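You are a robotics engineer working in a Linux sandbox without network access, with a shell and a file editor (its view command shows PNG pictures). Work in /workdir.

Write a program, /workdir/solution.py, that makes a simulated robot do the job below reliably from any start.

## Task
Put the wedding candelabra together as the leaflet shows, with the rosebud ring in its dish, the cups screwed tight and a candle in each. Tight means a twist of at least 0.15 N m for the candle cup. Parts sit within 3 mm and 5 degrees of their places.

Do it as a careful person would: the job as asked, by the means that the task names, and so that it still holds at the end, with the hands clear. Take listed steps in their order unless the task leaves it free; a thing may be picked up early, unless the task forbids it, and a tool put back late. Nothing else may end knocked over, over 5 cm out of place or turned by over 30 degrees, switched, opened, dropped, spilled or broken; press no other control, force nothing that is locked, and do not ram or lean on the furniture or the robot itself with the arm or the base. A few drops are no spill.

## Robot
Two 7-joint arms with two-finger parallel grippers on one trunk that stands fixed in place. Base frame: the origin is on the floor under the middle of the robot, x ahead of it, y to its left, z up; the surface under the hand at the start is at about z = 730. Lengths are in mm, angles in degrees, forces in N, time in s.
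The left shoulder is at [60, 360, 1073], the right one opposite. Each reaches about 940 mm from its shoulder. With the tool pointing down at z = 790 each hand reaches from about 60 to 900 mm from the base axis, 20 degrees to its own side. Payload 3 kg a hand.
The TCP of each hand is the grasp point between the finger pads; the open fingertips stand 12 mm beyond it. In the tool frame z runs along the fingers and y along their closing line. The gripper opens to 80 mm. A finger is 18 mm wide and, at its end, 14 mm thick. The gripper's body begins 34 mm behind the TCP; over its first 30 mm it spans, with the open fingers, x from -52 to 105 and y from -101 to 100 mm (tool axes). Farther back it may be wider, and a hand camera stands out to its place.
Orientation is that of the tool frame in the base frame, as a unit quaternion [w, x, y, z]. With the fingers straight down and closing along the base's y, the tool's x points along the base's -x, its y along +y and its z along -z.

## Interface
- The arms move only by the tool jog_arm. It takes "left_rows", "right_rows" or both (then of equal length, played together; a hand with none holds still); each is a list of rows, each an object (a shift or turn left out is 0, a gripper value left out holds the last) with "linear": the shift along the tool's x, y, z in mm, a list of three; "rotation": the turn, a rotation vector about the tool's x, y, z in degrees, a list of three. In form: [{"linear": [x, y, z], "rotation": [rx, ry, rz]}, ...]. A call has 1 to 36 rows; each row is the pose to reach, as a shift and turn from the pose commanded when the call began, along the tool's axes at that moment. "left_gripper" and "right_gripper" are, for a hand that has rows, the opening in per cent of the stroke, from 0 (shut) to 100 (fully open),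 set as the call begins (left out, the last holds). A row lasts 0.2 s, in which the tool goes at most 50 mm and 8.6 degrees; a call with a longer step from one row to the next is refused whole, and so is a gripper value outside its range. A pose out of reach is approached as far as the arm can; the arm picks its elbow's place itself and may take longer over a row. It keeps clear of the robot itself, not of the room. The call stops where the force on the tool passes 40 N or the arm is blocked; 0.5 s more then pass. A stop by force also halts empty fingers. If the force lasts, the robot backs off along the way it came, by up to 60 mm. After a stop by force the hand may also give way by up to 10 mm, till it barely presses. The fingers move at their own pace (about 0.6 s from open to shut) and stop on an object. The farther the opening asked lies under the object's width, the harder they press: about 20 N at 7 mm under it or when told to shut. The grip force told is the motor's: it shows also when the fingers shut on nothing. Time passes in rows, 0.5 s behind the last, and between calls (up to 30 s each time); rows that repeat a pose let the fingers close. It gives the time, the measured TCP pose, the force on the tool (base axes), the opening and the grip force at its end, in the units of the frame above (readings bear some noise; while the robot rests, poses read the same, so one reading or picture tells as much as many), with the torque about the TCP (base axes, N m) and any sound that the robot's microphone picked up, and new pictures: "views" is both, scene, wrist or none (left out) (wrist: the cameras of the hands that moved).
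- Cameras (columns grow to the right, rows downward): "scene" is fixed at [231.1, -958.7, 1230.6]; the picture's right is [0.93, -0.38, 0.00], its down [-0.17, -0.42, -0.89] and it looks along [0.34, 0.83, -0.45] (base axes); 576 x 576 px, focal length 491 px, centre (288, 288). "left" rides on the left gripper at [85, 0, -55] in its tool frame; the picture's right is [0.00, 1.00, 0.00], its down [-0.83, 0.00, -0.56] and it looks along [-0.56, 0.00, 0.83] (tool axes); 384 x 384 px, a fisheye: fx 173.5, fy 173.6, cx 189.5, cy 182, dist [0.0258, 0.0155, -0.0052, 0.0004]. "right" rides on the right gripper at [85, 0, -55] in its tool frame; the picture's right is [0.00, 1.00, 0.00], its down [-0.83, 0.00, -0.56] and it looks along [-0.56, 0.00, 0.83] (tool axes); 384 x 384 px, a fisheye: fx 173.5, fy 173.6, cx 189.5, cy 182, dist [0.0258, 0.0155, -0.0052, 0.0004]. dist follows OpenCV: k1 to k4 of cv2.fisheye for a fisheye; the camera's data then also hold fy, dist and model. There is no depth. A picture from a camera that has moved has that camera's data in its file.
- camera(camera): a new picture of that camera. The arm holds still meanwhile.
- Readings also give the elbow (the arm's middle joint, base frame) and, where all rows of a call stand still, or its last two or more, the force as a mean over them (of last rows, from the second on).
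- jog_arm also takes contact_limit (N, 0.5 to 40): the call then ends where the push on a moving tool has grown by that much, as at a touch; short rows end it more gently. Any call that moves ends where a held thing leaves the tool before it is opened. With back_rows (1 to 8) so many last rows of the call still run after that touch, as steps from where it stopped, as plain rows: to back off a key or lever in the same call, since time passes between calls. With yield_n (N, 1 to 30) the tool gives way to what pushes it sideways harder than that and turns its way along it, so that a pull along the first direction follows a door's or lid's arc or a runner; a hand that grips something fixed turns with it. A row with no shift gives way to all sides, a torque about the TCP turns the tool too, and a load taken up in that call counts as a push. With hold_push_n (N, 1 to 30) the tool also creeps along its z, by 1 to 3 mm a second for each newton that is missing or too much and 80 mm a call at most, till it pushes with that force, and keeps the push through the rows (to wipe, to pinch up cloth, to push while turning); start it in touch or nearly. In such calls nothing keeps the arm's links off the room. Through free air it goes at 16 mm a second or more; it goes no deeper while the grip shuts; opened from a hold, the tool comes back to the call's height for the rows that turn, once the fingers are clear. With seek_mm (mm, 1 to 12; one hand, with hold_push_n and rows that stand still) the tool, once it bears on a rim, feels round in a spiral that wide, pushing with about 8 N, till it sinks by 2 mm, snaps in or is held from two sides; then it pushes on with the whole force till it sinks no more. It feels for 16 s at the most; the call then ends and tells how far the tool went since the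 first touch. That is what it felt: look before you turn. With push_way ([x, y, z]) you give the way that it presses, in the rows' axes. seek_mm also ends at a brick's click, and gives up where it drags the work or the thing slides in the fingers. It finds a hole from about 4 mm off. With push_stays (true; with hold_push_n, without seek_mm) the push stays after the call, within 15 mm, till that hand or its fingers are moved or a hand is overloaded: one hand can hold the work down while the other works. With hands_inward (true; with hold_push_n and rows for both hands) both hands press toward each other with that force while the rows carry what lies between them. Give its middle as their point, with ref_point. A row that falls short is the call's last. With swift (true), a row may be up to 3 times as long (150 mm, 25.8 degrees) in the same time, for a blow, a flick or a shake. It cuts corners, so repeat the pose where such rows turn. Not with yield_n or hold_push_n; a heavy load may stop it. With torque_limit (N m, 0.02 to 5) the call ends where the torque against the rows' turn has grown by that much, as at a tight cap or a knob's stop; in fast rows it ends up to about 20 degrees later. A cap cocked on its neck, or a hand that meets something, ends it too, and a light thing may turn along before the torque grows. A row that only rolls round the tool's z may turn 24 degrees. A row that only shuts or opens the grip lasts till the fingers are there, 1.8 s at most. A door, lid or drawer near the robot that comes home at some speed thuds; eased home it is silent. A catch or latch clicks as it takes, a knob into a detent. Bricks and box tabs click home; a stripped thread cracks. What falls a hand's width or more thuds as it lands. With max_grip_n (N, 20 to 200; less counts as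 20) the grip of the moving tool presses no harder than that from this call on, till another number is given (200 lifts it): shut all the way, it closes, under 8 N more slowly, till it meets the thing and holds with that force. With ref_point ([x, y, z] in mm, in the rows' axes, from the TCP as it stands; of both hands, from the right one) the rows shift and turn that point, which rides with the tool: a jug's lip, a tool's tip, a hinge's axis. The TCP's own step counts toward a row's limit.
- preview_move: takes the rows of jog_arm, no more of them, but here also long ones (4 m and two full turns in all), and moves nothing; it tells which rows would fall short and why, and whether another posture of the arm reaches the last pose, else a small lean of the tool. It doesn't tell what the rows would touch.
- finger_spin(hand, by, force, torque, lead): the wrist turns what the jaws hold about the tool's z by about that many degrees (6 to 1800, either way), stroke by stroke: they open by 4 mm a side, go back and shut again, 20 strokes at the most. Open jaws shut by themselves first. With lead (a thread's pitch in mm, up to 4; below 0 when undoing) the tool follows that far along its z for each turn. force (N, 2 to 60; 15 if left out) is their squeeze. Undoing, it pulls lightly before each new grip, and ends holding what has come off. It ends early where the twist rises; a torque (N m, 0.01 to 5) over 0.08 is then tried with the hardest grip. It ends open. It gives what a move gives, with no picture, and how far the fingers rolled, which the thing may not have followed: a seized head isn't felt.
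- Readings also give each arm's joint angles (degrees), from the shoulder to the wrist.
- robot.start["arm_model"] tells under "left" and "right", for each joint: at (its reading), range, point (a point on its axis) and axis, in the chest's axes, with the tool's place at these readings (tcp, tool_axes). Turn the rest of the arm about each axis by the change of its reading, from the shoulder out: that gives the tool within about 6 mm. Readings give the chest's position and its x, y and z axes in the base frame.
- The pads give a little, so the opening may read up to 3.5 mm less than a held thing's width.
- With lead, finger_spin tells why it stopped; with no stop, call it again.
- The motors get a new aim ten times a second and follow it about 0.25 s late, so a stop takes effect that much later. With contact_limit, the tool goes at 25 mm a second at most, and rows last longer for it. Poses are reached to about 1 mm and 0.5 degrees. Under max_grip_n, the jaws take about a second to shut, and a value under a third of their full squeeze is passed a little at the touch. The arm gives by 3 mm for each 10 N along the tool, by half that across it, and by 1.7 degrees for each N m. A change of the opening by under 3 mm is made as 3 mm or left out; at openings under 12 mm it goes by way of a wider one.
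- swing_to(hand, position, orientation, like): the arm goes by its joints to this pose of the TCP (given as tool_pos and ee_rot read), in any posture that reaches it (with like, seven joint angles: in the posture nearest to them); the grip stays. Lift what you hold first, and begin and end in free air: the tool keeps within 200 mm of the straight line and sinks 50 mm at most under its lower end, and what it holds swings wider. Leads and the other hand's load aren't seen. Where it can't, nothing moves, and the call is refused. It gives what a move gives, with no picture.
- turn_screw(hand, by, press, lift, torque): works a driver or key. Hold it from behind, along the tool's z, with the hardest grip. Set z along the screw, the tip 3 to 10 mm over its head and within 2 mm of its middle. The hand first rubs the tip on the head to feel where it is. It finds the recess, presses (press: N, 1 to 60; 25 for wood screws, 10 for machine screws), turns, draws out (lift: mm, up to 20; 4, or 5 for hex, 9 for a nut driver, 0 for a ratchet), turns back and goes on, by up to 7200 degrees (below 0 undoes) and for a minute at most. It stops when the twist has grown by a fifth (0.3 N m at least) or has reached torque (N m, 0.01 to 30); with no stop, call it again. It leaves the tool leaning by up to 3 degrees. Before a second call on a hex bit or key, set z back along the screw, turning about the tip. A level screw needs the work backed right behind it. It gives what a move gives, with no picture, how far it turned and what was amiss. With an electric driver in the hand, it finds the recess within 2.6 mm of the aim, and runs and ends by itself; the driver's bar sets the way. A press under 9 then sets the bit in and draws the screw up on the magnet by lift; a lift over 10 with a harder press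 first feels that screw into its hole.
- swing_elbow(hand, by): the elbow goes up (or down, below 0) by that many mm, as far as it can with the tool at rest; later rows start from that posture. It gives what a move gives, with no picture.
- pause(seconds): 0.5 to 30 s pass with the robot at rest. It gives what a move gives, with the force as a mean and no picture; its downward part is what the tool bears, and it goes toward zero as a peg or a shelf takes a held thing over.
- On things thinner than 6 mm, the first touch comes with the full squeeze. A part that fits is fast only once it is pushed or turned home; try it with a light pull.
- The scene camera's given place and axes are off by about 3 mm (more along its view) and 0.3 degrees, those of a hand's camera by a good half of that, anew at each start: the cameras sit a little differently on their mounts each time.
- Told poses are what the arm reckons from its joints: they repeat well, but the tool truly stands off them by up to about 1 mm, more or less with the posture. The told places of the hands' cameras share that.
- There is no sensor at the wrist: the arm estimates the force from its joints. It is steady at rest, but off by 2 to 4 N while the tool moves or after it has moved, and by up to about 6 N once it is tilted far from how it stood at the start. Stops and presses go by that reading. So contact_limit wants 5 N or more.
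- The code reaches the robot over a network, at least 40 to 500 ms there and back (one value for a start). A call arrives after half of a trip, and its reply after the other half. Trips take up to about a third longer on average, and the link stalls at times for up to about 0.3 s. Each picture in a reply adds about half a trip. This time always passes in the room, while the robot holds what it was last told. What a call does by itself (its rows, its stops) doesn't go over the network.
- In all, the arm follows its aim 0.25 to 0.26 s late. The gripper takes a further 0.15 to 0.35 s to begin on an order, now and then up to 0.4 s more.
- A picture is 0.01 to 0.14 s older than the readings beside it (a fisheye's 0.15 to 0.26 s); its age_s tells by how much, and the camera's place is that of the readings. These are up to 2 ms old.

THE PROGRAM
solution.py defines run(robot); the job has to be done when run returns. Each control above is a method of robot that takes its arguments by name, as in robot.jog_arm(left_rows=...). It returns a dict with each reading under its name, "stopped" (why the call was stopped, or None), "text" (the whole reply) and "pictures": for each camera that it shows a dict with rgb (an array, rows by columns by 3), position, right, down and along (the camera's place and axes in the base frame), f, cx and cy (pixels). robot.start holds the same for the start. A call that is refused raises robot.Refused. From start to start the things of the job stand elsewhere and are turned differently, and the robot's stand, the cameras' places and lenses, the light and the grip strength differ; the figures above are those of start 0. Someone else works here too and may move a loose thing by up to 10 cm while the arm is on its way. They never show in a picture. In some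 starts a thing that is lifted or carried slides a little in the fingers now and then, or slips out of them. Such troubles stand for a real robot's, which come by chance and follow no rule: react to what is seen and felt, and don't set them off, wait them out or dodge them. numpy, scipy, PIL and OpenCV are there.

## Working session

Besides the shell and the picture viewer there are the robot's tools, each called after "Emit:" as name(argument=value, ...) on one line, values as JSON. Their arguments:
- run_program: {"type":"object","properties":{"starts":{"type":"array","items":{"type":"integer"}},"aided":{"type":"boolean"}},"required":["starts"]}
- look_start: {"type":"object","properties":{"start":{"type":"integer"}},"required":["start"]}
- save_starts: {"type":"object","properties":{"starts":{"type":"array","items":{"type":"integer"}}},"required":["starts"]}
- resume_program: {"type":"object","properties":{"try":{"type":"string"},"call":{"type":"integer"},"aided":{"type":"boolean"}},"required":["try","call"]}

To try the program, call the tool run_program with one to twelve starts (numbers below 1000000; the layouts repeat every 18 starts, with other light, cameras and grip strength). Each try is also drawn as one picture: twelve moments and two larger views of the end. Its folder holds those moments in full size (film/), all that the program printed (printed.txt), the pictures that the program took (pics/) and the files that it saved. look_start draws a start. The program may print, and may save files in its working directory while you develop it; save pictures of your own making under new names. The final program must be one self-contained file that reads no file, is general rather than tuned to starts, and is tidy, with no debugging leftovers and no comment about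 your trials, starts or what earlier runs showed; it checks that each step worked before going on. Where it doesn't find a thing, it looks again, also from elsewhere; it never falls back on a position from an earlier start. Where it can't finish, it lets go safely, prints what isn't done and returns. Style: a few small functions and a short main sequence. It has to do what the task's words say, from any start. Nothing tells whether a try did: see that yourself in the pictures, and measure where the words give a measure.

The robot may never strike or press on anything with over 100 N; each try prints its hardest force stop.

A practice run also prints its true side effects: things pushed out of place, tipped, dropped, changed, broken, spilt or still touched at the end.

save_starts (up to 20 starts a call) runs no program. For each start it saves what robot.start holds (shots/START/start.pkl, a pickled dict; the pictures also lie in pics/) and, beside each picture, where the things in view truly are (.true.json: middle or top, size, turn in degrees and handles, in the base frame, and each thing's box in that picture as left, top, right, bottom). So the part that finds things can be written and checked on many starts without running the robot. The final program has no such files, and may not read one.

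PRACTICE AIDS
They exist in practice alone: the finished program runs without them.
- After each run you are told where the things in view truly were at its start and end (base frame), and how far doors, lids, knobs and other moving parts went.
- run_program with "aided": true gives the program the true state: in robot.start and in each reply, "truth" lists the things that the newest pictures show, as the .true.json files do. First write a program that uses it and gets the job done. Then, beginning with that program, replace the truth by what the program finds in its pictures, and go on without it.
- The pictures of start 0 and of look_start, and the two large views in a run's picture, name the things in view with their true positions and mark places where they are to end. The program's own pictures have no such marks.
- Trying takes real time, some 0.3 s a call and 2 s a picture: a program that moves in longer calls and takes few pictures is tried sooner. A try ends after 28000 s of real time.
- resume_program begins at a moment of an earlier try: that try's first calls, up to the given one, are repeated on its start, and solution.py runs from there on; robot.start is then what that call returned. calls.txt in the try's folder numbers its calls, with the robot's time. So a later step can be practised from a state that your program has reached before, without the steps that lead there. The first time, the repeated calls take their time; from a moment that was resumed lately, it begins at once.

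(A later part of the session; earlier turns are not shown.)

Emit:
run_program(starts=[18,19,23,28,32,34], aided=true)

```text
start 18: the program ran to its end; ended at 1449 s after 729 calls; force stops 0; side effects: none; picture: runs/030_start18/film.png
truly, at the start (base frame, mm): candelabra foot middle [436.0, -96.0, 789.0], turned -65.0 degrees; flower dish middle [634.0, 91.0, 738.0], turned -15.0 degrees; rosebud ring middle [740.0, -102.0, 742.0], turned 15.0 degrees; column sleeve middle [793.0, 179.0, 757.0], turned 163.0 degrees; candelabra arm bar middle [632.0, -409.0, 745.0], turned -4.0 degrees; drip pan middle [598.0, -222.0, 736.0], turned 60.0 degrees; taper candle middle [704.0, -204.0, 793.0], turned -94.0 degrees; drip pan middle [930.0, -388.0, 736.0], turned 155.0 degrees; taper candle middle [699.0, -269.0, 793.0], turned -94.0 degrees; drip pan middle [561.0, -512.0, 736.0], turned 44.0 degrees; taper candle middle [695.0, -334.0, 793.0], turned -94.0 degrees; candle cup middle [436.0, -304.0, 744.0], turned 159.0 degrees; candle cup middle [657.0, -488.0, 744.0], turned 37.0 degrees; candle cup middle [577.0, -32.0, 744.0], turned -108.0 degrees; yellow potted plant middle [560.0, 324.0, 766.0], turned -90.0 degrees; canopy pole middle [655.0, 340.0, 813.0], turned -90.0 degrees
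truly, at the end (base frame, mm): candelabra foot middle [408.0, -109.0, 789.0], turned -89.0 degrees; flower dish middle [408.0, -108.0, 770.0], turned 150.0 degrees; rosebud ring middle [407.0, -109.0, 777.0], turned -78.0 degrees; column sleeve middle [409.0, -109.0, 792.0], turned 137.0 degrees; candelabra arm bar middle [409.0, -109.0, 834.0], turned 91.0 degrees; drip pan middle [409.0, -109.0, 847.0], turned 158.0 degrees; taper candle middle [408.0, -30.0, 913.0], turned -44.0 degrees; drip pan middle [408.0, -31.0, 847.0], turned -146.0 degrees; taper candle middle [410.0, -187.0, 913.0], turned -59.0 degrees; drip pan middle [410.0, -187.0, 847.0], turned 91.0 degrees; taper candle middle [409.0, -108.0, 913.0], turned -44.0 degrees; candle cup middle [407.0, -31.0, 861.0], turned 94.0 degrees; candle cup middle [408.0, -109.0, 861.0], turned -25.0 degrees; candle cup middle [410.0, -187.0, 861.0], turned -63.0 degrees; tealight holder middle [420.0, -750.0, 741.0], turned -90.0 degrees; purple potted plant middle [560.0, 480.0, 766.0], turned -90.0 degrees
The candelabra is put together.

start 19: the program ran to its end; ended at 1493 s after 670 calls; force stops 0; side effects: none; picture: runs/030_start19/film.png
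truly, at the start (base frame, mm): candelabra foot middle [526.0, 37.0, 789.0], turned -144.0 degrees; flower dish middle [658.0, 231.0, 738.0], turned -4.0 degrees; rosebud ring middle [725.0, 86.0, 742.0], turned -158.0 degrees; column sleeve middle [783.0, 229.0, 757.0], turned 46.0 degrees; candelabra arm bar middle [570.0, -444.0, 745.0], turned -7.0 degrees; drip pan middle [578.0, -115.0, 736.0], turned 157.0 degrees; taper candle middle [762.0, -126.0, 793.0], turned -83.0 degrees; drip pan middle [410.0, -203.0, 736.0], turned 81.0 degrees; taper candle middle [771.0, -191.0, 793.0], turned -83.0 degrees; drip pan middle [410.0, -339.0, 736.0], turned -101.0 degrees; taper candle middle [779.0, -255.0, 793.0], turned -83.0 degrees; candle cup middle [600.0, -216.0, 744.0], turned -31.0 degrees; candle cup middle [887.0, -353.0, 744.0], turned 84.0 degrees; candle cup middle [625.0, -356.0, 744.0], turned -122.0 degrees; canopy pole middle [655.0, 390.0, 813.0], turned -90.0 degrees; canopy pole middle [715.0, 390.0, 813.0], turned -90.0 degrees
truly, at the end (base frame, mm): candelabra foot middle [410.0, 0.0, 789.0], turned 177.0 degrees; flower dish middle [410.0, 0.0, 770.0], turned 47.0 degrees; rosebud ring middle [409.0, 0.0, 777.0], turned -102.0 degrees; column sleeve middle [410.0, 0.0, 792.0], turned 43.0 degrees; candelabra arm bar middle [410.0, 0.0, 834.0], turned 88.0 degrees; drip pan middle [410.0, 0.0, 847.0], turned 169.0 degrees; taper candle middle [413.0, 78.0, 913.0], turned -3.0 degrees; drip pan middle [406.0, -77.0, 847.0], turned 119.0 degrees; taper candle middle [406.0, -77.0, 913.0], turned -48.0 degrees; drip pan middle [414.0, 78.0, 847.0], turned 11.0 degrees; taper candle middle [410.0, 1.0, 913.0], turned -62.0 degrees;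 candle cup middle [407.0, -77.0, 861.0], turned -51.0 degrees; candle cup middle [413.0, 78.0, 861.0], turned 21.0 degrees; candle cup middle [410.0, 0.0, 861.0], turned -29.0 degrees; tealight holder middle [420.0, -700.0, 741.0], turned -90.0 degrees; pink potted plant middle [560.0, 452.0, 766.0], turned -90.0 degrees
The candelabra is put together.

start 23: the program ran to its end; ended at 1330 s after 574 calls; force stops 0; side effects: none; picture: runs/030_start23/film.png
truly, at the start (base frame, mm): candelabra foot middle [592.0, 33.0, 789.0], turned -94.0 degrees; flower dish middle [609.0, 223.0, 738.0], turned -114.0 degrees; rosebud ring middle [744.0, 306.0, 742.0], turned 90.0 degrees; column sleeve middle [477.0, 284.0, 757.0], turned -5.0 degrees; candelabra arm bar middle [514.0, -293.0, 745.0], turned 178.0 degrees; drip pan middle [601.0, -145.0, 736.0], turned 62.0 degrees; taper candle middle [826.0, -89.0, 793.0], turned -93.0 degrees; drip pan middle [753.0, 115.0, 736.0], turned 48.0 degrees; taper candle middle [822.0, -154.0, 793.0], turned -93.0 degrees; drip pan middle [719.0, -154.0, 736.0], turned -173.0 degrees; taper candle middle [819.0, -219.0, 793.0], turned -93.0 degrees; candle cup middle [708.0, 18.0, 744.0], turned -87.0 degrees; candle cup middle [714.0, -86.0, 744.0], turned 161.0 degrees; candle cup middle [484.0, -22.0, 744.0], turned 21.0 degrees; candle rack middle [822.0, -154.0, 747.0], turned -93.0 degrees; yellow potted plant middle [610.0, 424.0, 766.0], turned -90.0 degrees
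truly, at the end (base frame, mm): candelabra foot middle [433.0, 151.0, 789.0], turned -77.0 degrees; flower dish middle [433.0, 151.0, 770.0], turned 50.0 degrees; rosebud ring middle [435.0, 150.0, 777.0], turned 162.0 degrees; column sleeve middle [433.0, 151.0, 792.0], turned -5.0 degrees; candelabra arm bar middle [433.0, 151.0, 834.0], turned -167.0 degrees; drip pan middle [433.0, 150.0, 847.0], turned 33.0 degrees; taper candle middle [509.0, 167.0, 913.0], turned 43.0 degrees; drip pan middle [357.0, 134.0, 847.0], turned -36.0 degrees; taper candle middle [357.0, 133.0, 913.0], turned -3.0 degrees; drip pan middle [509.0, 167.0, 847.0], turned 99.0 degrees; taper candle middle [433.0, 151.0, 913.0], turned -47.0 degrees; candle cup middle [433.0, 151.0, 861.0], turned -107.0 degrees; candle cup middle [509.0, 167.0, 861.0], turned -83.0 degrees; candle cup middle [357.0, 134.0, 861.0], turned 173.0 degrees; tealight holder middle [470.0, -650.0, 741.0], turned -90.0 degrees; purple potted plant middle [610.0, 580.0, 766.0], turned -90.0 degrees
The candelabra is put together.

start 28: the program ran to its end; ended at 1235 s after 636 calls; force stops 0; side effects: none; picture: runs/030_start28/film.png
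truly, at the start (base frame, mm): candelabra foot middle [730.0, -21.0, 789.0], turned -178.0 degrees; flower dish middle [726.0, 142.0, 738.0], turned -53.0 degrees; rosebud ring middle [830.0, 318.0, 742.0], turned 175.0 degrees; column sleeve middle [670.0, 307.0, 757.0], turned -18.0 degrees; candelabra arm bar middle [756.0, -425.0, 745.0], turned -177.0 degrees; drip pan middle [518.0, 37.0, 736.0], turned -7.0 degrees; taper candle middle [780.0, -161.0, 793.0], turned -70.0 degrees; drip pan middle [662.0, -200.0, 736.0], turned 35.0 degrees; taper candle middle [802.0, -222.0, 793.0], turned -70.0 degrees; drip pan middle [489.0, -92.0, 736.0], turned -12.0 degrees; taper candle middle [824.0, -284.0, 793.0], turned -70.0 degrees; candle cup middle [590.0, 103.0, 744.0], turned -107.0 degrees; candle cup middle [664.0, -303.0, 744.0], turned 25.0 degrees; candle cup middle [853.0, -16.0, 744.0], turned -14.0 degrees; canopy pole middle [755.0, 440.0, 813.0], turned -90.0 degrees; yellow potted plant middle [660.0, 424.0, 766.0], turned -90.0 degrees
truly, at the end (base frame, mm): candelabra foot middle [479.0, 270.0, 789.0], turned -179.0 degrees; flower dish middle [480.0, 271.0, 770.0], turned 38.0 degrees; rosebud ring middle [480.0, 269.0, 777.0], turned -75.0 degrees; column sleeve middle [480.0, 271.0, 792.0], turned -3.0 degrees; candelabra arm bar middle [480.0, 271.0, 834.0], turned -179.0 degrees; drip pan middle [402.0, 269.0, 847.0], turned 70.0 degrees; taper candle middle [479.0, 270.0, 913.0], turned -59.0 degrees; drip pan middle [480.0, 271.0, 847.0], turned 153.0 degrees; taper candle middle [401.0, 269.0, 913.0], turned -14.0 degrees; drip pan middle [557.0, 272.0, 847.0], turned 64.0 degrees; taper candle middle [558.0, 272.0, 913.0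], turned -13.0 degrees; candle cup middle [479.0, 270.0, 861.0], turned 60.0 degrees; candle cup middle [558.0, 272.0, 861.0], turned -85.0 degrees; candle cup middle [402.0, 269.0, 861.0], turned -122.0 degrees; tealight holder middle [520.0, -650.0, 741.0], turned -90.0 degrees; purple potted plant middle [660.0, 580.0, 766.0], turned -90.0 degrees
The candelabra is put together.

start 32: the program ran to its end; ended at 1271 s after 582 calls; force stops 0; side effects: none; picture: runs/030_start32/film.png
truly, at the start (base frame, mm): candelabra foot middle [826.0, 78.0, 789.0], turned -171.0 degrees; flower dish middle [665.0, 98.0, 738.0], turned 16.0 degrees; rosebud ring middle [731.0, 334.0, 742.0], turned -11.0 degrees; column sleeve middle [601.0, 377.0, 757.0], turned -147.0 degrees; candelabra arm bar middle [580.0, -218.0, 745.0], turned 0.0 degrees; drip pan middle [622.0, 252.0, 736.0], turned -112.0 degrees; taper candle middle [766.0, -83.0, 793.0], turned -83.0 degrees; drip pan middle [493.0, -69.0, 736.0], turned 98.0 degrees; taper candle middle [773.0, -147.0, 793.0], turned -83.0 degrees; drip pan middle [592.0, -283.0, 736.0], turned -148.0 degrees; taper candle middle [781.0, -212.0, 793.0], turned -83.0 degrees; candle cup middle [669.0, -281.0, 744.0], turned -83.0 degrees; candle cup middle [560.0, 133.0, 744.0], turned -43.0 degrees; candle cup middle [528.0, 67.0, 744.0], turned -146.0 degrees; yellow potted plant middle [660.0, 474.0, 766.0], turned -90.0 degrees; canopy pole middle [755.0, 490.0, 813.0], turned -90.0 degrees
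truly, at the end (base frame, mm): candelabra foot middle [615.0, -133.0, 789.0], turned -168.0 degrees; flower dish middle [614.0, -133.0, 770.0], turned 160.0 degrees; rosebud ring middle [612.0, -134.0, 777.0], turned -57.0 degrees; column sleeve middle [614.0, -133.0, 792.0], turned 179.0 degrees; candelabra arm bar middle [615.0, -133.0, 834.0], turned 12.0 degrees; drip pan middle [690.0, -117.0, 847.0], turned 157.0 degrees; taper candle middle [691.0, -118.0, 913.0], turned -94.0 degrees; drip pan middle [538.0, -149.0, 847.0], turned 7.0 degrees; taper candle middle [538.0, -149.0, 913.0], turned 132.0 degrees; drip pan middle [614.0, -133.0, 847.0], turned -168.0 degrees; taper candle middle [614.0, -133.0, 913.0], turned -93.0 degrees; candle cup middle [691.0, -117.0, 861.0], turned -96.0 degrees; candle cup middle [615.0, -133.0, 861.0], turned 65.0 degrees; candle cup middle [538.0, -149.0, 861.0], turned -166.0 degrees; tealight holder middle [520.0, -600.0, 741.0], turned -90.0 degrees; walnut block middle [635.0, -642.0, 745.0], turned -90.0 degrees
The candelabra is put together.

start 34: the program ran to its end; ended at 1377 s after 680 calls; force stops 0; side effects: none; picture: runs/030_start34/film.png
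truly, at the start (base frame, mm): candelabra foot middle [691.0, -3.0, 789.0], turned -92.0 degrees; flower dish middle [540.0, 58.0, 738.0], turned -109.0 degrees; rosebud ring middle [824.0, 137.0, 742.0], turned -71.0 degrees; column sleeve middle [756.0, 237.0, 757.0], turned -69.0 degrees; candelabra arm bar middle [772.0, -330.0, 745.0], turned 84.0 degrees; drip pan middle [692.0, -169.0, 736.0], turned -78.0 degrees; taper candle middle [848.0, -191.0, 793.0], turned -85.0 degrees; drip pan middle [685.0, -248.0, 736.0], turned -22.0 degrees; taper candle middle [853.0, -256.0, 793.0], turned -85.0 degrees; drip pan middle [531.0, -77.0, 736.0], turned 19.0 degrees; taper candle middle [858.0, -321.0, 793.0], turned -85.0 degrees; candle cup middle [813.0, -107.0, 744.0], turned -68.0 degrees; candle cup middle [617.0, -342.0, 744.0], turned -36.0 degrees; candle cup middle [601.0, -270.0, 744.0], turned 30.0 degrees; canopy pole middle [755.0, 340.0, 813.0], turned -90.0 degrees; yellow potted plant middle [660.0, 324.0, 766.0], turned -90.0 degrees
truly, at the end (base frame, mm): candelabra foot middle [455.0, 194.0, 789.0], turned -77.0 degrees; flower dish middle [455.0, 194.0, 770.0], turned 54.0 degrees; rosebud ring middle [453.0, 192.0, 777.0], turned 21.0 degrees; column sleeve middle [455.0, 194.0, 792.0], turned -56.0 degrees; candelabra arm bar middle [455.0, 194.0, 834.0], turned 103.0 degrees; drip pan middle [472.0, 117.0, 847.0], turned -67.0 degrees; taper candle middle [437.0, 269.0, 913.0], turned -62.0 degrees; drip pan middle [455.0, 194.0, 847.0], turned 20.0 degrees; taper candle middle [472.0, 118.0, 913.0], turned -33.0 degrees; drip pan middle [438.0, 269.0, 847.0], turned 73.0 degrees; taper candle middle [455.0, 194.0, 913.0],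 turned -77.0 degrees; candle cup middle [455.0, 194.0, 861.0], turned -50.0 degrees; candle cup middle [472.0, 118.0, 861.0], turned -61.0 degrees; candle cup middle [437.0, 270.0, 861.0], turned -37.0 degrees; tealight holder middle [520.0, -750.0, 741.0], turned -90.0 degrees
Setback: the cup isn't where it was.
The candelabra is put together.
```

```bash
cd /workdir && ls runs | tail -12 && grep "RING\|PUSH\|pushed" runs/030_start*/log.txt | cut -c1-220
```

```text
029_start106
029_start107
029_start108
029_start109
029_start110
029_start111
030_start18
030_start19
030_start23
030_start28
030_start32
030_start34
runs/030_start18/log.txt:[139 271] PUSH [1.  0.3 0. ] 9
runs/030_start18/log.txt:[148 285]   pushed right [466.  -91.5 831.7  16.1   0.1   0.2  -0. ]
runs/030_start18/log.txt:[612 1268]   RING [-2.8 -0.2] [-2. -1.]
runs/030_start18/log.txt:[612 1268] PUSH [-2.8 -0.2  0. ] 5
runs/030_start18/log.txt:[623 1287]   pushed right [353.6 -83.  831.2 155.8  -0.4  70.   -0. ]
runs/030_start18/log.txt:[629 1295]   RING [-2.2 -0.8] [-2. -1.]
runs/030_start18/log.txt:[629 1295] PUSH [-2.2 -0.8  0. ] 6
runs/030_start18/log.txt:[641 1315]   pushed right [349.  -95.9 830.9 168.4  -0.1  69.8   0. ]
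runs/030_start18/log.txt:[646 1322]   RING [-1.5 -1.8] [ 0. -1.]
runs/030_start18/log.txt:[646 1322] PUSH [-1.5 -1.8  0. ] 7
runs/030_start18/log.txt:[658 1342]   pushed right [348.9 -96.7 831.1 168.7   0.2  69.6   0. ]
runs/030_start18/log.txt:[664 1350]   RING [-0.8 -2.2] [ 0. -1.]
runs/030_start18/log.txt:[664 1350] PUSH [-0.8 -2.2  0. ] 8
runs/030_start18/log.txt:[675 1373]   pushed right [ 459.9 -144.   831.   -33.5    0.    69.9   -0. ]
runs/030_start18/log.txt:[681 1381]   RING [-0.5 -2.5] [-1.  0.]
runs/030_start18/log.txt:[681 1381] PUSH [-0.5 -2.5  0. ] 8
runs/030_start18/log.txt:[693 1401]   pushed right [ 463.5 -136.9  831.4  -26.2   -0.1   69.9    0. ]
runs/030_start18/log.txt:[699 1409]   RING [-0.8 -2.5] [-1.  0.]
runs/030_start18/log.txt:[699 1409] PUSH [-0.8 -2.5  0. ] 8
runs/030_start18/log.txt:[711 1429]   pushed right [ 459.8 -141.9  831.2  -31.6   -0.4   69.9    0. ]
runs/030_start18/log.txt:[717 1437]   RING [-0.5 -2.5] [-1.  0.]
runs/030_start19/log.txt:[131 244] PUSH [-0.6  0.8  0. ] 9
runs/030_start19/log.txt:[140 262]   pushed left [375.8  50.6 831.7 124.2   0.1  -0.1   0. ]
runs/030_start19/log.txt:[562 1296]   RING [-1.5 -3.5] [-1. -2.]
runs/030_start19/log.txt:[562 1296] PUSH [-1.5 -3.5  0. ] 5
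runs/030_start19/log.txt:[576 1327]   pushed left [ 353.2  -22.8  831.8 -158.6    0.6   70.2   -0. ]
runs/030_start19/log.txt:[582 1336]   RING [-0.5 -4. ] [-1. -2.]
runs/030_start19/log.txt:[582 1336] PUSH [-0.5 -4.   0. ] 6
runs/030_start19/log.txt:[595 1366]   pushed left [ 352.6  -24.4  831.1 -157.5    0.    70.     0. ]
runs/030_start19/log.txt:[601 1375]   RING [-0.2 -4.2] [-1. -2.]
runs/030_start19/log.txt:[601 1375] PUSH [-0.2 -4.2  0. ] 7
runs/030_start19/log.txt:[613 1396]   pushed left [ 349.   -12.3  831.3 -168.3   -0.1   70.3    0. ]
runs/030_start19/log.txt:[619 1406]   RING [ 0.2 -3.2] [ 1. -2.]
runs/030_start19/log.txt:[619 1406] PUSH [ 0.2 -3.2  0. ] 8
runs/030_start19/log.txt:[632 1429]   pushed left [ 351.8  -20.4  831.5 -160.3   -0.3   70.3   -0. ]
runs/030_start19/log.txt:[638 1439]   RING [ 1.2 -3. ] [ 2. -2.]
runs/030_start19/log.txt:[638 1439] PUSH [ 1.2 -3.   0. ] 8
runs/030_start19/log.txt:[653 1471]   pushed right [457.8 -38.4 831.6 -36.8  -0.4  69.9  -0. ]
runs/030_start19/log.txt:[659 1480]   RING [ 0.5 -0.8] [-1.  0.]
runs/030_start23/log.txt:[136 274] PUSH [-1.   0.2  0. ] 9
runs/030_start23/log.txt:[145 293]   pushed left [ 377.6  168.1  831.8 -193.9    0.     0.2    0. ]
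runs/030_start23/log.txt:[555 1304]   RING [ 0.8 -1.2] [ 2. -1.]
runs/030_start28/log.txt:[132 225] PUSH [-0.1  1.   0. ] 9
runs/030_start28/log.txt:[141 240]   pushed left [477.5 328.  830.9  93.2   0.2   0.   -0. ]
runs/030_start28/log.txt:[554 1112]   RING [ 0.5 -2.2] [ 2. -2.]
runs/030_start28/log.txt:[554 1112] PUSH [ 0.5 -2.2  0. ] 5
runs/030_start28/log.txt:[569 1137]   pushed right [492.5 210.5 831.6 -77.3  -0.1  70.    0. ]
runs/030_start28/log.txt:[576 1148]   RING [ 2.5 -2.5] [ 2. -2.]
runs/030_start28/log.txt:[576 1148] PUSH [ 2.5 -2.5  0. ] 6
runs/030_start28/log.txt:[590 1172]   pushed right [510.1 217.2 831.8 -59.8   0.1  70.   -0. ]
runs/030_start28/log.txt:[597 1182]   RING [ 2. -2.] [ 1. -2.]
runs/030_start28/log.txt:[597 1182] PUSH [ 2. -2.  0.] 7
runs/030_start28/log.txt:[611 1206]   pushed right [510.  217.4 831.3 -59.9   0.   70.    0. ]
runs/030_start28/log.txt:[618 1216]   RING [ 1.2 -1.8] [ 1. -1.]
runs/030_start32/log.txt:[143 272] PUSH [0.6 0.8 0. ] 9
runs/030_start32/log.txt:[156 301]   pushed left [654.1 -86.9 831.   51.4   0.3   0.1   0. ]
runs/030_start32/log.txt:[571 1260]   RING [-0.5 -0.5] [-3. -1.]
runs/030_start34/log.txt:[130 231] PUSH [-0.2  1.   0. ] 9
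runs/030_start34/log.txt:[142 254]   pushed right [442.8 253.9 831.4 101.6  -0.    0.2  -0. ]
runs/030_start34/log.txt:[605 1252]   RING [ 2.2 -1.8] [ 2. -2.]
runs/030_start34/log.txt:[605 1252] PUSH [ 2.2 -1.8  0. ] 5
runs/030_start34/log.txt:[621 1286]   pushed left [510.5 169.3 831.  -22.7  -0.1  70.1   0. ]
runs/030_start34/log.txt:[627 1296]   RING [ 2.8 -2.8] [ 2. -2.]
runs/030_start34/log.txt:[627 1296] PUSH [ 2.8 -2.8  0. ] 6
runs/030_start34/log.txt:[641 1321]   pushed left [513.5 176.1 831.2 -14.9  -0.   70.5   0. ]
runs/030_start34/log.txt:[647 1330]   RING [ 1.8 -2.8] [ 1. -2.]
runs/030_start34/log.txt:[647 1330] PUSH [ 1.8 -2.8  0. ] 7
runs/030_start34/log.txt:[662 1356]   pushed left [514.3 179.2 831.8 -13.2   0.6  70.   -0. ]
runs/030_start34/log.txt:[668 1365]   RING [-1. -2.] [-2. -2.]
```

```bash
cd /workdir && cat src/g_job.py
```

```text
# ---------------------------------------------------------------- the work

class Job:
    def __init__(self, robot):
        self.robot, self.arms = robot, [Arm(robot, side) for side in ("left", "right")]
        self.table = Table([], [], np.zeros(GRID, np.float32))
        self.held = None

    @property
    def base(self):
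        """The foot's pose; once the bar is on, its x axis runs along the bar."""
        return self.table.mounted[0].pose

    @property
    def arm_at_work(self):
        return max(self.arms, key=lambda arm: apart(arm.pose, arm.home))

    # moving

    def body(self, arm, opening):
        load = SHAPES[self.held.thing.kind] if self.held and self.held.arm is arm else []
        return np.vstack([HAND, *fingers(opening), *(carried(inv(self.held.grip), piece) for piece in load)])

    def travel(self, arm, goal, opening=None):
        for legs in routes(arm, goal, self.table.airspace(), self.body(arm, max(arm.width, opening or 0))):
            if not legs or arm.can_follow(sum(legs, [])):
                if not all(arm.jog(leg, opening) for leg in legs):
                    raise Mishap(f"the {arm.side} hand didn't get there: {arm.stopped}")
                return
        arm.failed.append(goal)
        raise Mishap(f"the {arm.side} hand has no clear way")

    def park(self, arm):
        if not arm.is_at(arm.home, 10):
            self.travel(arm, arm.home)
        if arm.is_twisted():
            arm.swing(arm.home)

    def ready(self, arm):
        """Gets the other arm out of the way, and this one into an easy posture."""
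        for each in self.arms:
            if each is not arm or each.is_twisted():
                self.park(each)

    # looking

    def survey(self, sway=0.0):
        """Looks over the whole table with both hands."""
        views = []
        for arm in self.arms:
            self.park(self.arms[arm is self.arms[0]])
            self.park(arm)
            lanes, seen = (320, 90) if arm.sign > 0 else (-520, -320, -100), []
            for x, yaw, pitch, ys in ((400, 0, 20, lanes), (600, 0, 10, lanes[::-1]), (790, -160, 20, lanes)):
                for y in ys:
                    eyes = [shift(x - abs(sway) * (x > 400), y + sway, z) for z in (1050, 1120)]
                    poses = [eye @ down(yaw * arm.sign, pitch) @ shift(-CAMERA) for eye in eyes]
                    for pose in [p for p in poses if effort(arm, p, 80, self.table.skyline()) < 20][:1]:
                        self.travel(arm, pose, 80)
                        seen.append(arm.look())
            arm.lens_error = arm.lens_error + lens_error(seen)
            views += [View(view.lens, arm.lens_error, view.tool, view.opening) for view in seen]
        self.table.review(views)
        self.table.map_others(views)

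    def held_part(self):
        return Thing(self.held.thing.kind, self.held.arm.pose @ inv(self.held.grip))

    def sight_base(self, arm, yaws, aside, pitch=0.0):
        """Finds where the candelabra stands now, from the first of these yaws that suits the arm; where that
        fails, from higher up. Gives the view, and how the candelabra has moved."""
        skyline, body = self.table.skyline(), self.body(arm, arm.width)
        for heights in ((215, 255, 345), (345, 300)):
            poses = (raised(shift(self.base[:3, 3]), height) @ turn(yaw * Z) @ shift(aside * X) @ down(0, pitch)
                     for yaw in yaws for height in heights)
            pose = next((p for p in poses if skyline.room(carried(p, body)) > 12
                         and effort(arm, p, arm.width, skyline) < 12), None)
            if pose is not None:
                self.travel(arm, pose)
                view = arm.look()
                motion = self.table.follow_mounted(view.past(self.held_part()) if self.held else view)
                if motion is not None:
                    return view, motion
        raise Mishap("the candelabra isn't to be seen")

    def sight_from_above(self, arm, tool):
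        """Looks down on the candelabra, past what the hand holds, with the hand turned much like this tool."""
        yaw, pitch = arm.coded(tool, 0)[[3, 5]]
        yaws = yaw + np.array(sorted(wrapped(np.array(ROUND)), key=abs))
        aside = 180 if self.held and self.held.hold.squeeze else 85
        return self.sight_base(arm, yaws, aside, pitch if self.held and 0 < pitch < 55 else 0)

    def sight_from_aside(self):
        """Looks at the candelabra aslant, across its bar."""
        arm = self.arm_at_work
        yaws = [bearing(self.base[:3, 0]) + yaw for yaw in ROUND if 40 < yaw % 180 < 140]
        return self.sight_base(arm, sorted(yaws, key=lambda yaw: abs(wrapped(yaw - arm.coded(arm.pose, 0)[3]))), -65)[0]

    def sight_slide(self, view):
        """Finds whether a part that is turned upright on its way has slid, the way that it hung when it was lifted."""
        plan = self.held
        mask = view.coloured("wax" if plan.thing.kind == "candle" else "warm")
        grips = [shift(slide * plan.thing.pose[2, :3]) @ plan.grip for slide in range(13)]
        covers = [view.cover(Thing(plan.thing.kind, plan.arm.pose @ inv(grip)).pieces()) & view.open for grip in grips]
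        slide = np.argmax([np.count_nonzero(cover & mask) - np.count_nonzero(cover & ~mask) for cover in covers])
        if slide >= 5:
            plan.grip = grips[slide]

    def approach(self, arm, thing, grip, opening):
        """Comes down over a thing, looking on the way; ends just above the grip and gives the thing as seen there."""
        self.ready(arm)
        views = []
        for height in [h for h in (140, 100) if arm.posture(raised(thing.pose @ grip, h)) is not None][:1] + [48]:
            self.travel(arm, raised(thing.pose @ grip, height), opening)
            views.append(arm.look())
            self.table.review(views[-1:])
            if thing not in self.table.loose:
                raise Mishap(f"the {thing.kind} isn't where it was")
        bearer = self.table.bearer(thing)
        motion, _ = match(views, bearer.pieces(), shift(bearer.middle()), (3, 3, 0.5, 0, 0, 4))
        seen = Thing(bearer.kind, motion @ bearer.pose)
        latest = refined(seen, views[-1:], (3, 3, 0.5, 0, 0, 4))
        if bearer is thing and (latest.score < 0.35 or gap(latest, seen) > 6):
            self.table.forget(thing)
            raise Mishap(f"the {thing.kind} isn't where it was")
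        arm.move(raised(motion @ thing.pose @ grip, 45))
        return Thing(thing.kind, motion @ thing.pose)

    # handling

    def take(self, plan):
        arm, hold = plan.arm, plan.hold
        thing = self.approach(arm, plan.thing, plan.grip, hold.loose)
        self.table.forget(plan.thing)
        reached = arm.move(thing.pose @ plan.grip, step=6, contact_limit=9)
        if not (reached and hold.widths[0] < arm.grip(hold.squeeze) < hold.widths[1]):
            arm.failed.append(arm.pose)
            arm.grip(hold.loose)
            arm.rise(50)
            raise Mishap(f"the {arm.side} hand got no proper hold of the {thing.kind}")
        offset = (thing.pose @ plan.grip - arm.pose)[:3, 3] @ arm.pose[:3, 1]
        thing.pose = shift(-offset * arm.pose[:3, 1]) @ thing.pose
        self.held = replace(plan, thing=thing, grip=inv(thing.pose) @ arm.pose)
        if not arm.move(raised(arm.pose, 55 if thing.kind == "candle" else 35), step=9):
            raise Mishap(f"the {thing.kind} didn't come up: {arm.stopped}")

    def let_go(self, rise):
        arm, hold, self.held = self.held.arm, self.held.hold, None
        arm.grip(hold.loose)
        arm.rise(rise)

    def set_down(self, goal, slack=np.inf):
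        """Puts the held part down, at a pose on the table or in the rack, unless it stays higher than slack."""
        plan = self.held
        self.travel(plan.arm, raised(goal @ plan.grip, 45))
        if plan.arm.touch(goal @ plan.grip, 5) > slack:
            raise Mishap(f"something is in the {plan.thing.kind}'s way")
        thing = Thing(plan.thing.kind, goal)
        self.table.loose.append(thing)
        self.let_go(50)
        return thing

    def drag(self, thing, arm, start, end):
        """Draws a thing out of a corner with a fingertip, and looks where it has got to."""
        seen = self.approach(arm, thing, inv(thing.pose) @ start, 80)
        self.table.forget(thing)
        arm.touch(shift(seen.middle() - thing.middle()) @ start)
        arm.rise(1.5)
        arm.move(end @ inv(start) @ arm.pose, step=6, contact_limit=9)
        arm.rise(50)
        self.survey()

    def fetch(self, kind, offset):
        """Takes a part of this kind in a grip that suits its seat, bringing it into the open first if need be."""
        for _ in range(5):
            things, seat = [t for t in self.table.loose if t.kind == kind], seat_of(kind, offset, self.base)
            if not things:
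                raise Mishap(f"no {kind} is to be seen")
            plan = plan_for(self.table, self.arms, things, seat)
            cost, *drag = plan_drag(self.table, self.arms, things[0]) if plan.cost > 200 else (np.inf,)
            if cost < plan.cost:
                self.drag(things[0], *drag)
            elif plan.cost < np.inf:
                self.take(plan)
                if norm((plan.goal - seat)[:3, 3]) < 1:
                    return self.held
                self.set_down(plan.goal)
            else:
                break
        raise Mishap(f"no hand can bring the {kind} to its place")

    @staticmethod
    def lower(arm, place, kind):
        """Lowers a part till it is seated, feeling round for the hole where it comes down on a rim instead.

        The pans and cups sink so little that their stud's top is touched first, to compare with."""
        lowest, highest = -5, SLACK.get(kind)
        if highest is None:
            on_stud = min(arm.touch(place @ shift(7 * Y)), 16)
            lowest, highest = on_stud - (STUD - SEATS[kind]) * np.array([1.7, 0.45])
            arm.rise(5)
        arm.touch(place)
        if kind == "candle":
            arm.peck(place, highest)
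        if arm.over(place) > highest:
            arm.seek(5)
        elif kind in SLACK and arm.over(place) > 3:
            arm.seek(2)
        return lowest < arm.over(place) < highest

    def drop_ring(self, arm, place):
        """Lowers the ring to just over the dish, with the column between the fingers, and lets it slip off them."""
        goal = raised(place, 10)
        if arm.touch(goal, 0) > 8:
            arm.seek(4)
            if arm.over(goal) > 8:
                return False
            arm.move(goal @ shift((inv(goal) @ arm.pose)[1, 3] * Y))
        arm.grip(10)
        self.held.hold = replace(self.held.hold, loose=20)
        return True

    def seat(self, plan):
        """Brings the held part onto its seat and lets go, if it gets there."""
        arm, kind = plan.arm, plan.thing.kind
        view, motion = self.sight_from_above(arm, plan.goal @ plan.grip)
        if abs(plan.thing.pose[2, 2]) < 0.9:
            self.sight_slide(view)
        plan.goal = motion @ plan.goal
        place, over = plan.goal @ plan.grip, TABLE + (STUD + 50 if kind == "candle" else STUD + 20) - plan.goal[2, 3]
        self.travel(arm, raised(place, over))
        if not (self.drop_ring(arm, place) if kind == "ring" else self.lower(arm, place, kind)):
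            arm.rise(over - arm.over(place))
            return False
        self.let_go(max(50, over + 5))
        return True

    def set_on(self, kind, offset):
        if kind == "bar":
            self.feel_square()
        plan = self.fetch(kind, offset)
        if not (self.seat(plan) or self.seat(plan)):
            raise Mishap(f"the {kind} didn't go onto its seat")
        self.table.mounted.append(Thing(kind, plan.goal))
        return self.table.mounted[-1]

    def mount(self, kind, offset):
        """Sets a part on this seat, unless that has been done, and looks whether it is there."""
        seat = seat_of(kind, offset, self.base)
        there = [part for part in self.table.mounted if part.kind == kind and apart(part.pose, seat) < 20]
        part = there[0] if there else self.set_on(kind, offset)
        if not self.table.shows(self.sight_from_aside(), part):
            self.table.mounted.remove(part)
            raise Mishap(f"the {kind} isn't on its seat")

    def come_over(self, pose, height, opening):
        """Brings a hand over a part of the candelabra, to grip straight down on it; gives the arm and that grip."""
        skyline = self.table.skyline(pose)
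        options = [(arm, pose @ shift(height * Z) @ down(yaw)) for arm in self.arms for yaw in ROUND]
        arm, tool = min(options, key=lambda option: effort(*option, opening, skyline)
                        + abs(option[0].wrist_for(option[1]) + 45) / 30 + 3 * option[0].is_at(option[0].home, 10))
        self.ready(arm)
        tool = self.sight_from_above(arm, tool)[1] @ tool
        self.travel(arm, raised(tool, 40), opening)
        return arm, tool

    def stand_foot(self):
        """Stands the foot where there is room to build on it."""
        if not self.table.things("foot"):
            raise Mishap("no foot is to be seen")
        foot, = self.table.things("foot")
        spot = self.table.without(foot).free_spot()
        plan = best_plan(self.table, self.arms, [foot], turned("foot", spot))
        if apart(foot.pose, spot) > 25 and plan.cost < np.inf:
            self.take(plan)
            foot = self.set_down(plan.goal)
        self.table.loose.remove(foot)
        self.table.mounted.append(foot)

    def push_ring(self, offset, depth):
        """Pushes the ring against its offset with the shut fingers; aslant and from the side, once the bar is on."""
        skyline, options = self.table.skyline(), []
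        for arm, swerve, (pitch, radius) in itertools.product(self.arms, range(-75, 76, 15), ((0, 59), (70, 61))):
            side = shift(self.base[:3, 3]) @ turn((bearing(offset) + swerve) * Z)
            tool = side @ shift(radius, 0, 63.5) @ down(0, pitch)
            cost = effort(arm, tool, 0, skyline) + abs(swerve) + pitch + 20 * (arm is not self.arm_at_work)
            options.append((cost, arm, tool, -depth * side[:3, 0]))
        cost, arm, tool, push = min(options, key=lambda option: option[0])
        if cost == np.inf:
            raise Mishap("no hand can get at the ring")
        self.ready(arm)
        tool = self.sight_from_above(arm, tool)[1] @ tool
        self.travel(arm, raised(tool, 37), 0)
        if arm.move(tool, step=3, contact_limit=7):
            arm.move(shift(push) @ tool, step=3, contact_limit=7)
        arm.move(raised(tool, 3), step=3)
        arm.rise(35)

    def centre_ring(self, tolerance):
        """Brings the ring to the middle of its dish, pushing farther each time that it stays off on the same side."""
        offset, depth = Z, 5
        for pushes in range(7):
            before, offset = offset, ring_offset(self.sight_from_aside(), self.base)
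            if norm(offset) < tolerance + 0.12 * pushes:
                return
            depth = min(depth + 1, 8) if angle(offset, before) < 60 else 5
            self.push_ring(offset, depth)
        raise Mishap("the ring lies off the middle of its dish")

    def feel_square(self):
        """Finds how the column's square is turned, from its width in three directions."""
        arm, tool = self.come_over(self.base, 104, 34)
        yaws, widths = [], []
        for roll in (-30, 0, 30):
            arm.move(raised(tool, 35 * (not yaws)) @ turn(roll * Z))
            arm.move(tool @ turn(roll * Z), step=6, contact_limit=9)
            widths.append(arm.grip(0))
            yaws.append(bearing(arm.pose[:3, 1]))
            arm.grip(24)
        arm.rise(45)
        turns = np.arange(0, 90, 0.25)
        slant = np.radians(np.array(yaws) - turns[:, None])
        misfit = widths - 9 * (np.abs(np.cos(slant)) + np.abs(np.sin(slant)))
        best = np.argmin(misfit.std(1))
        if misfit[best].std() > 0.15 or abs(misfit[best].mean()) > 0.6:
            raise Mishap(f"the column's square reads {widths} mm")
        ways = [shift(self.base[:3, 3]) @ turn((turns[best] + quarter) * Z) for quarter in (0, 90)]
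        self.table.mounted[0].pose = min(ways, key=lambda base: cup_trouble(self.table, self.arms, base))

    def tighten(self):
        """Screws down the cup that was set on last."""
        cup = self.table.mounted[-1]
        (arm, tool), rolled, tight = self.come_over(cup.pose, 27, 44), 0, False
        for _ in range(6):
            arm.move(raised(tool, -rolled / 360), step=6, contact_limit=9)
            reply = arm.note(self.robot.finger_spin(hand=arm.side, by=400, lead=1.0, torque=0.25))
            rolled += abs(reply.get("fingers rolled", 0))
            tight = "twist" in (arm.stopped or "")
            if tight:
                break
        arm.grip(44)
        arm.rise(45)
        if not tight:
            raise Mishap("the cup doesn't get tight")
        cup.pose = raised(cup.pose, -3.5)

    # setbacks and the end

    def empty_hands(self):
        """Puts what a hand still holds back where it lay or, failing that, in the open."""
        plan = self.held
        if plan and not plan.hold.widths[0] - 1 < plan.arm.grip(plan.hold.squeeze) < plan.hold.widths[1] + 1:
            self.let_go(20)
        elif plan:
            plan.arm.failed.append(plan.goal @ plan.grip)
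            try:
                self.set_down(plan.thing.pose, slack=15)
            except Mishap:
                underside = np.r_[plan.thing.middle()[:2], np.vstack(plan.thing.pieces())[:, 2].min()]
                self.set_down(self.table.free_spot() @ shift(-underside) @ plan.thing.pose)

    def persist(self, step):
        """Does a step, taking stock after each setback; tells whether it worked."""
        for attempt in range(7):
            try:
                if attempt:
                    self.empty_hands()
                    if attempt > 3 or any(self.table.lacks(kind) for kind in SHAPES):
                        self.survey(sway=(0, 60, -60)[attempt % 3])
                step()
                return True
            except (Mishap, self.robot.Refused) as mishap:
                print(f"Setback: {mishap}.")
        return False

    def withdraw(self):
        for action in (self.empty_hands, lambda: self.park(self.arms[0]), lambda: self.park(self.arms[1])):
            try:
                action()
            except (Mishap, self.robot.Refused) as mishap:
                print(f"Setback: {mishap}.")


def run(robot):
    job = Job(robot)
    steps = [("look over the table", job.survey), ("stand the foot", job.stand_foot)]
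    for kind, offset in STEPS:
        steps.append((f"set on the {kind}", partial(job.mount, kind, offset)))
        if kind == "ring":
            steps.append(("centre the ring", partial(job.centre_ring, 1.1)))
        if kind == "cup":
            steps.append(("screw the cup tight", job.tighten))
    steps.append(("check the ring", partial(job.centre_ring, 2.0)))
    steps += [("check a candle", partial(job.mount, kind, offset)) for kind, offset in STEPS if kind == "candle"]
    while steps and job.persist(steps[0][1]):
        steps.pop(0)
    job.withdraw()
    print("Not done: " + ", ".join(name for name, _ in steps) + "." if steps else "The candelabra is put together.")
```

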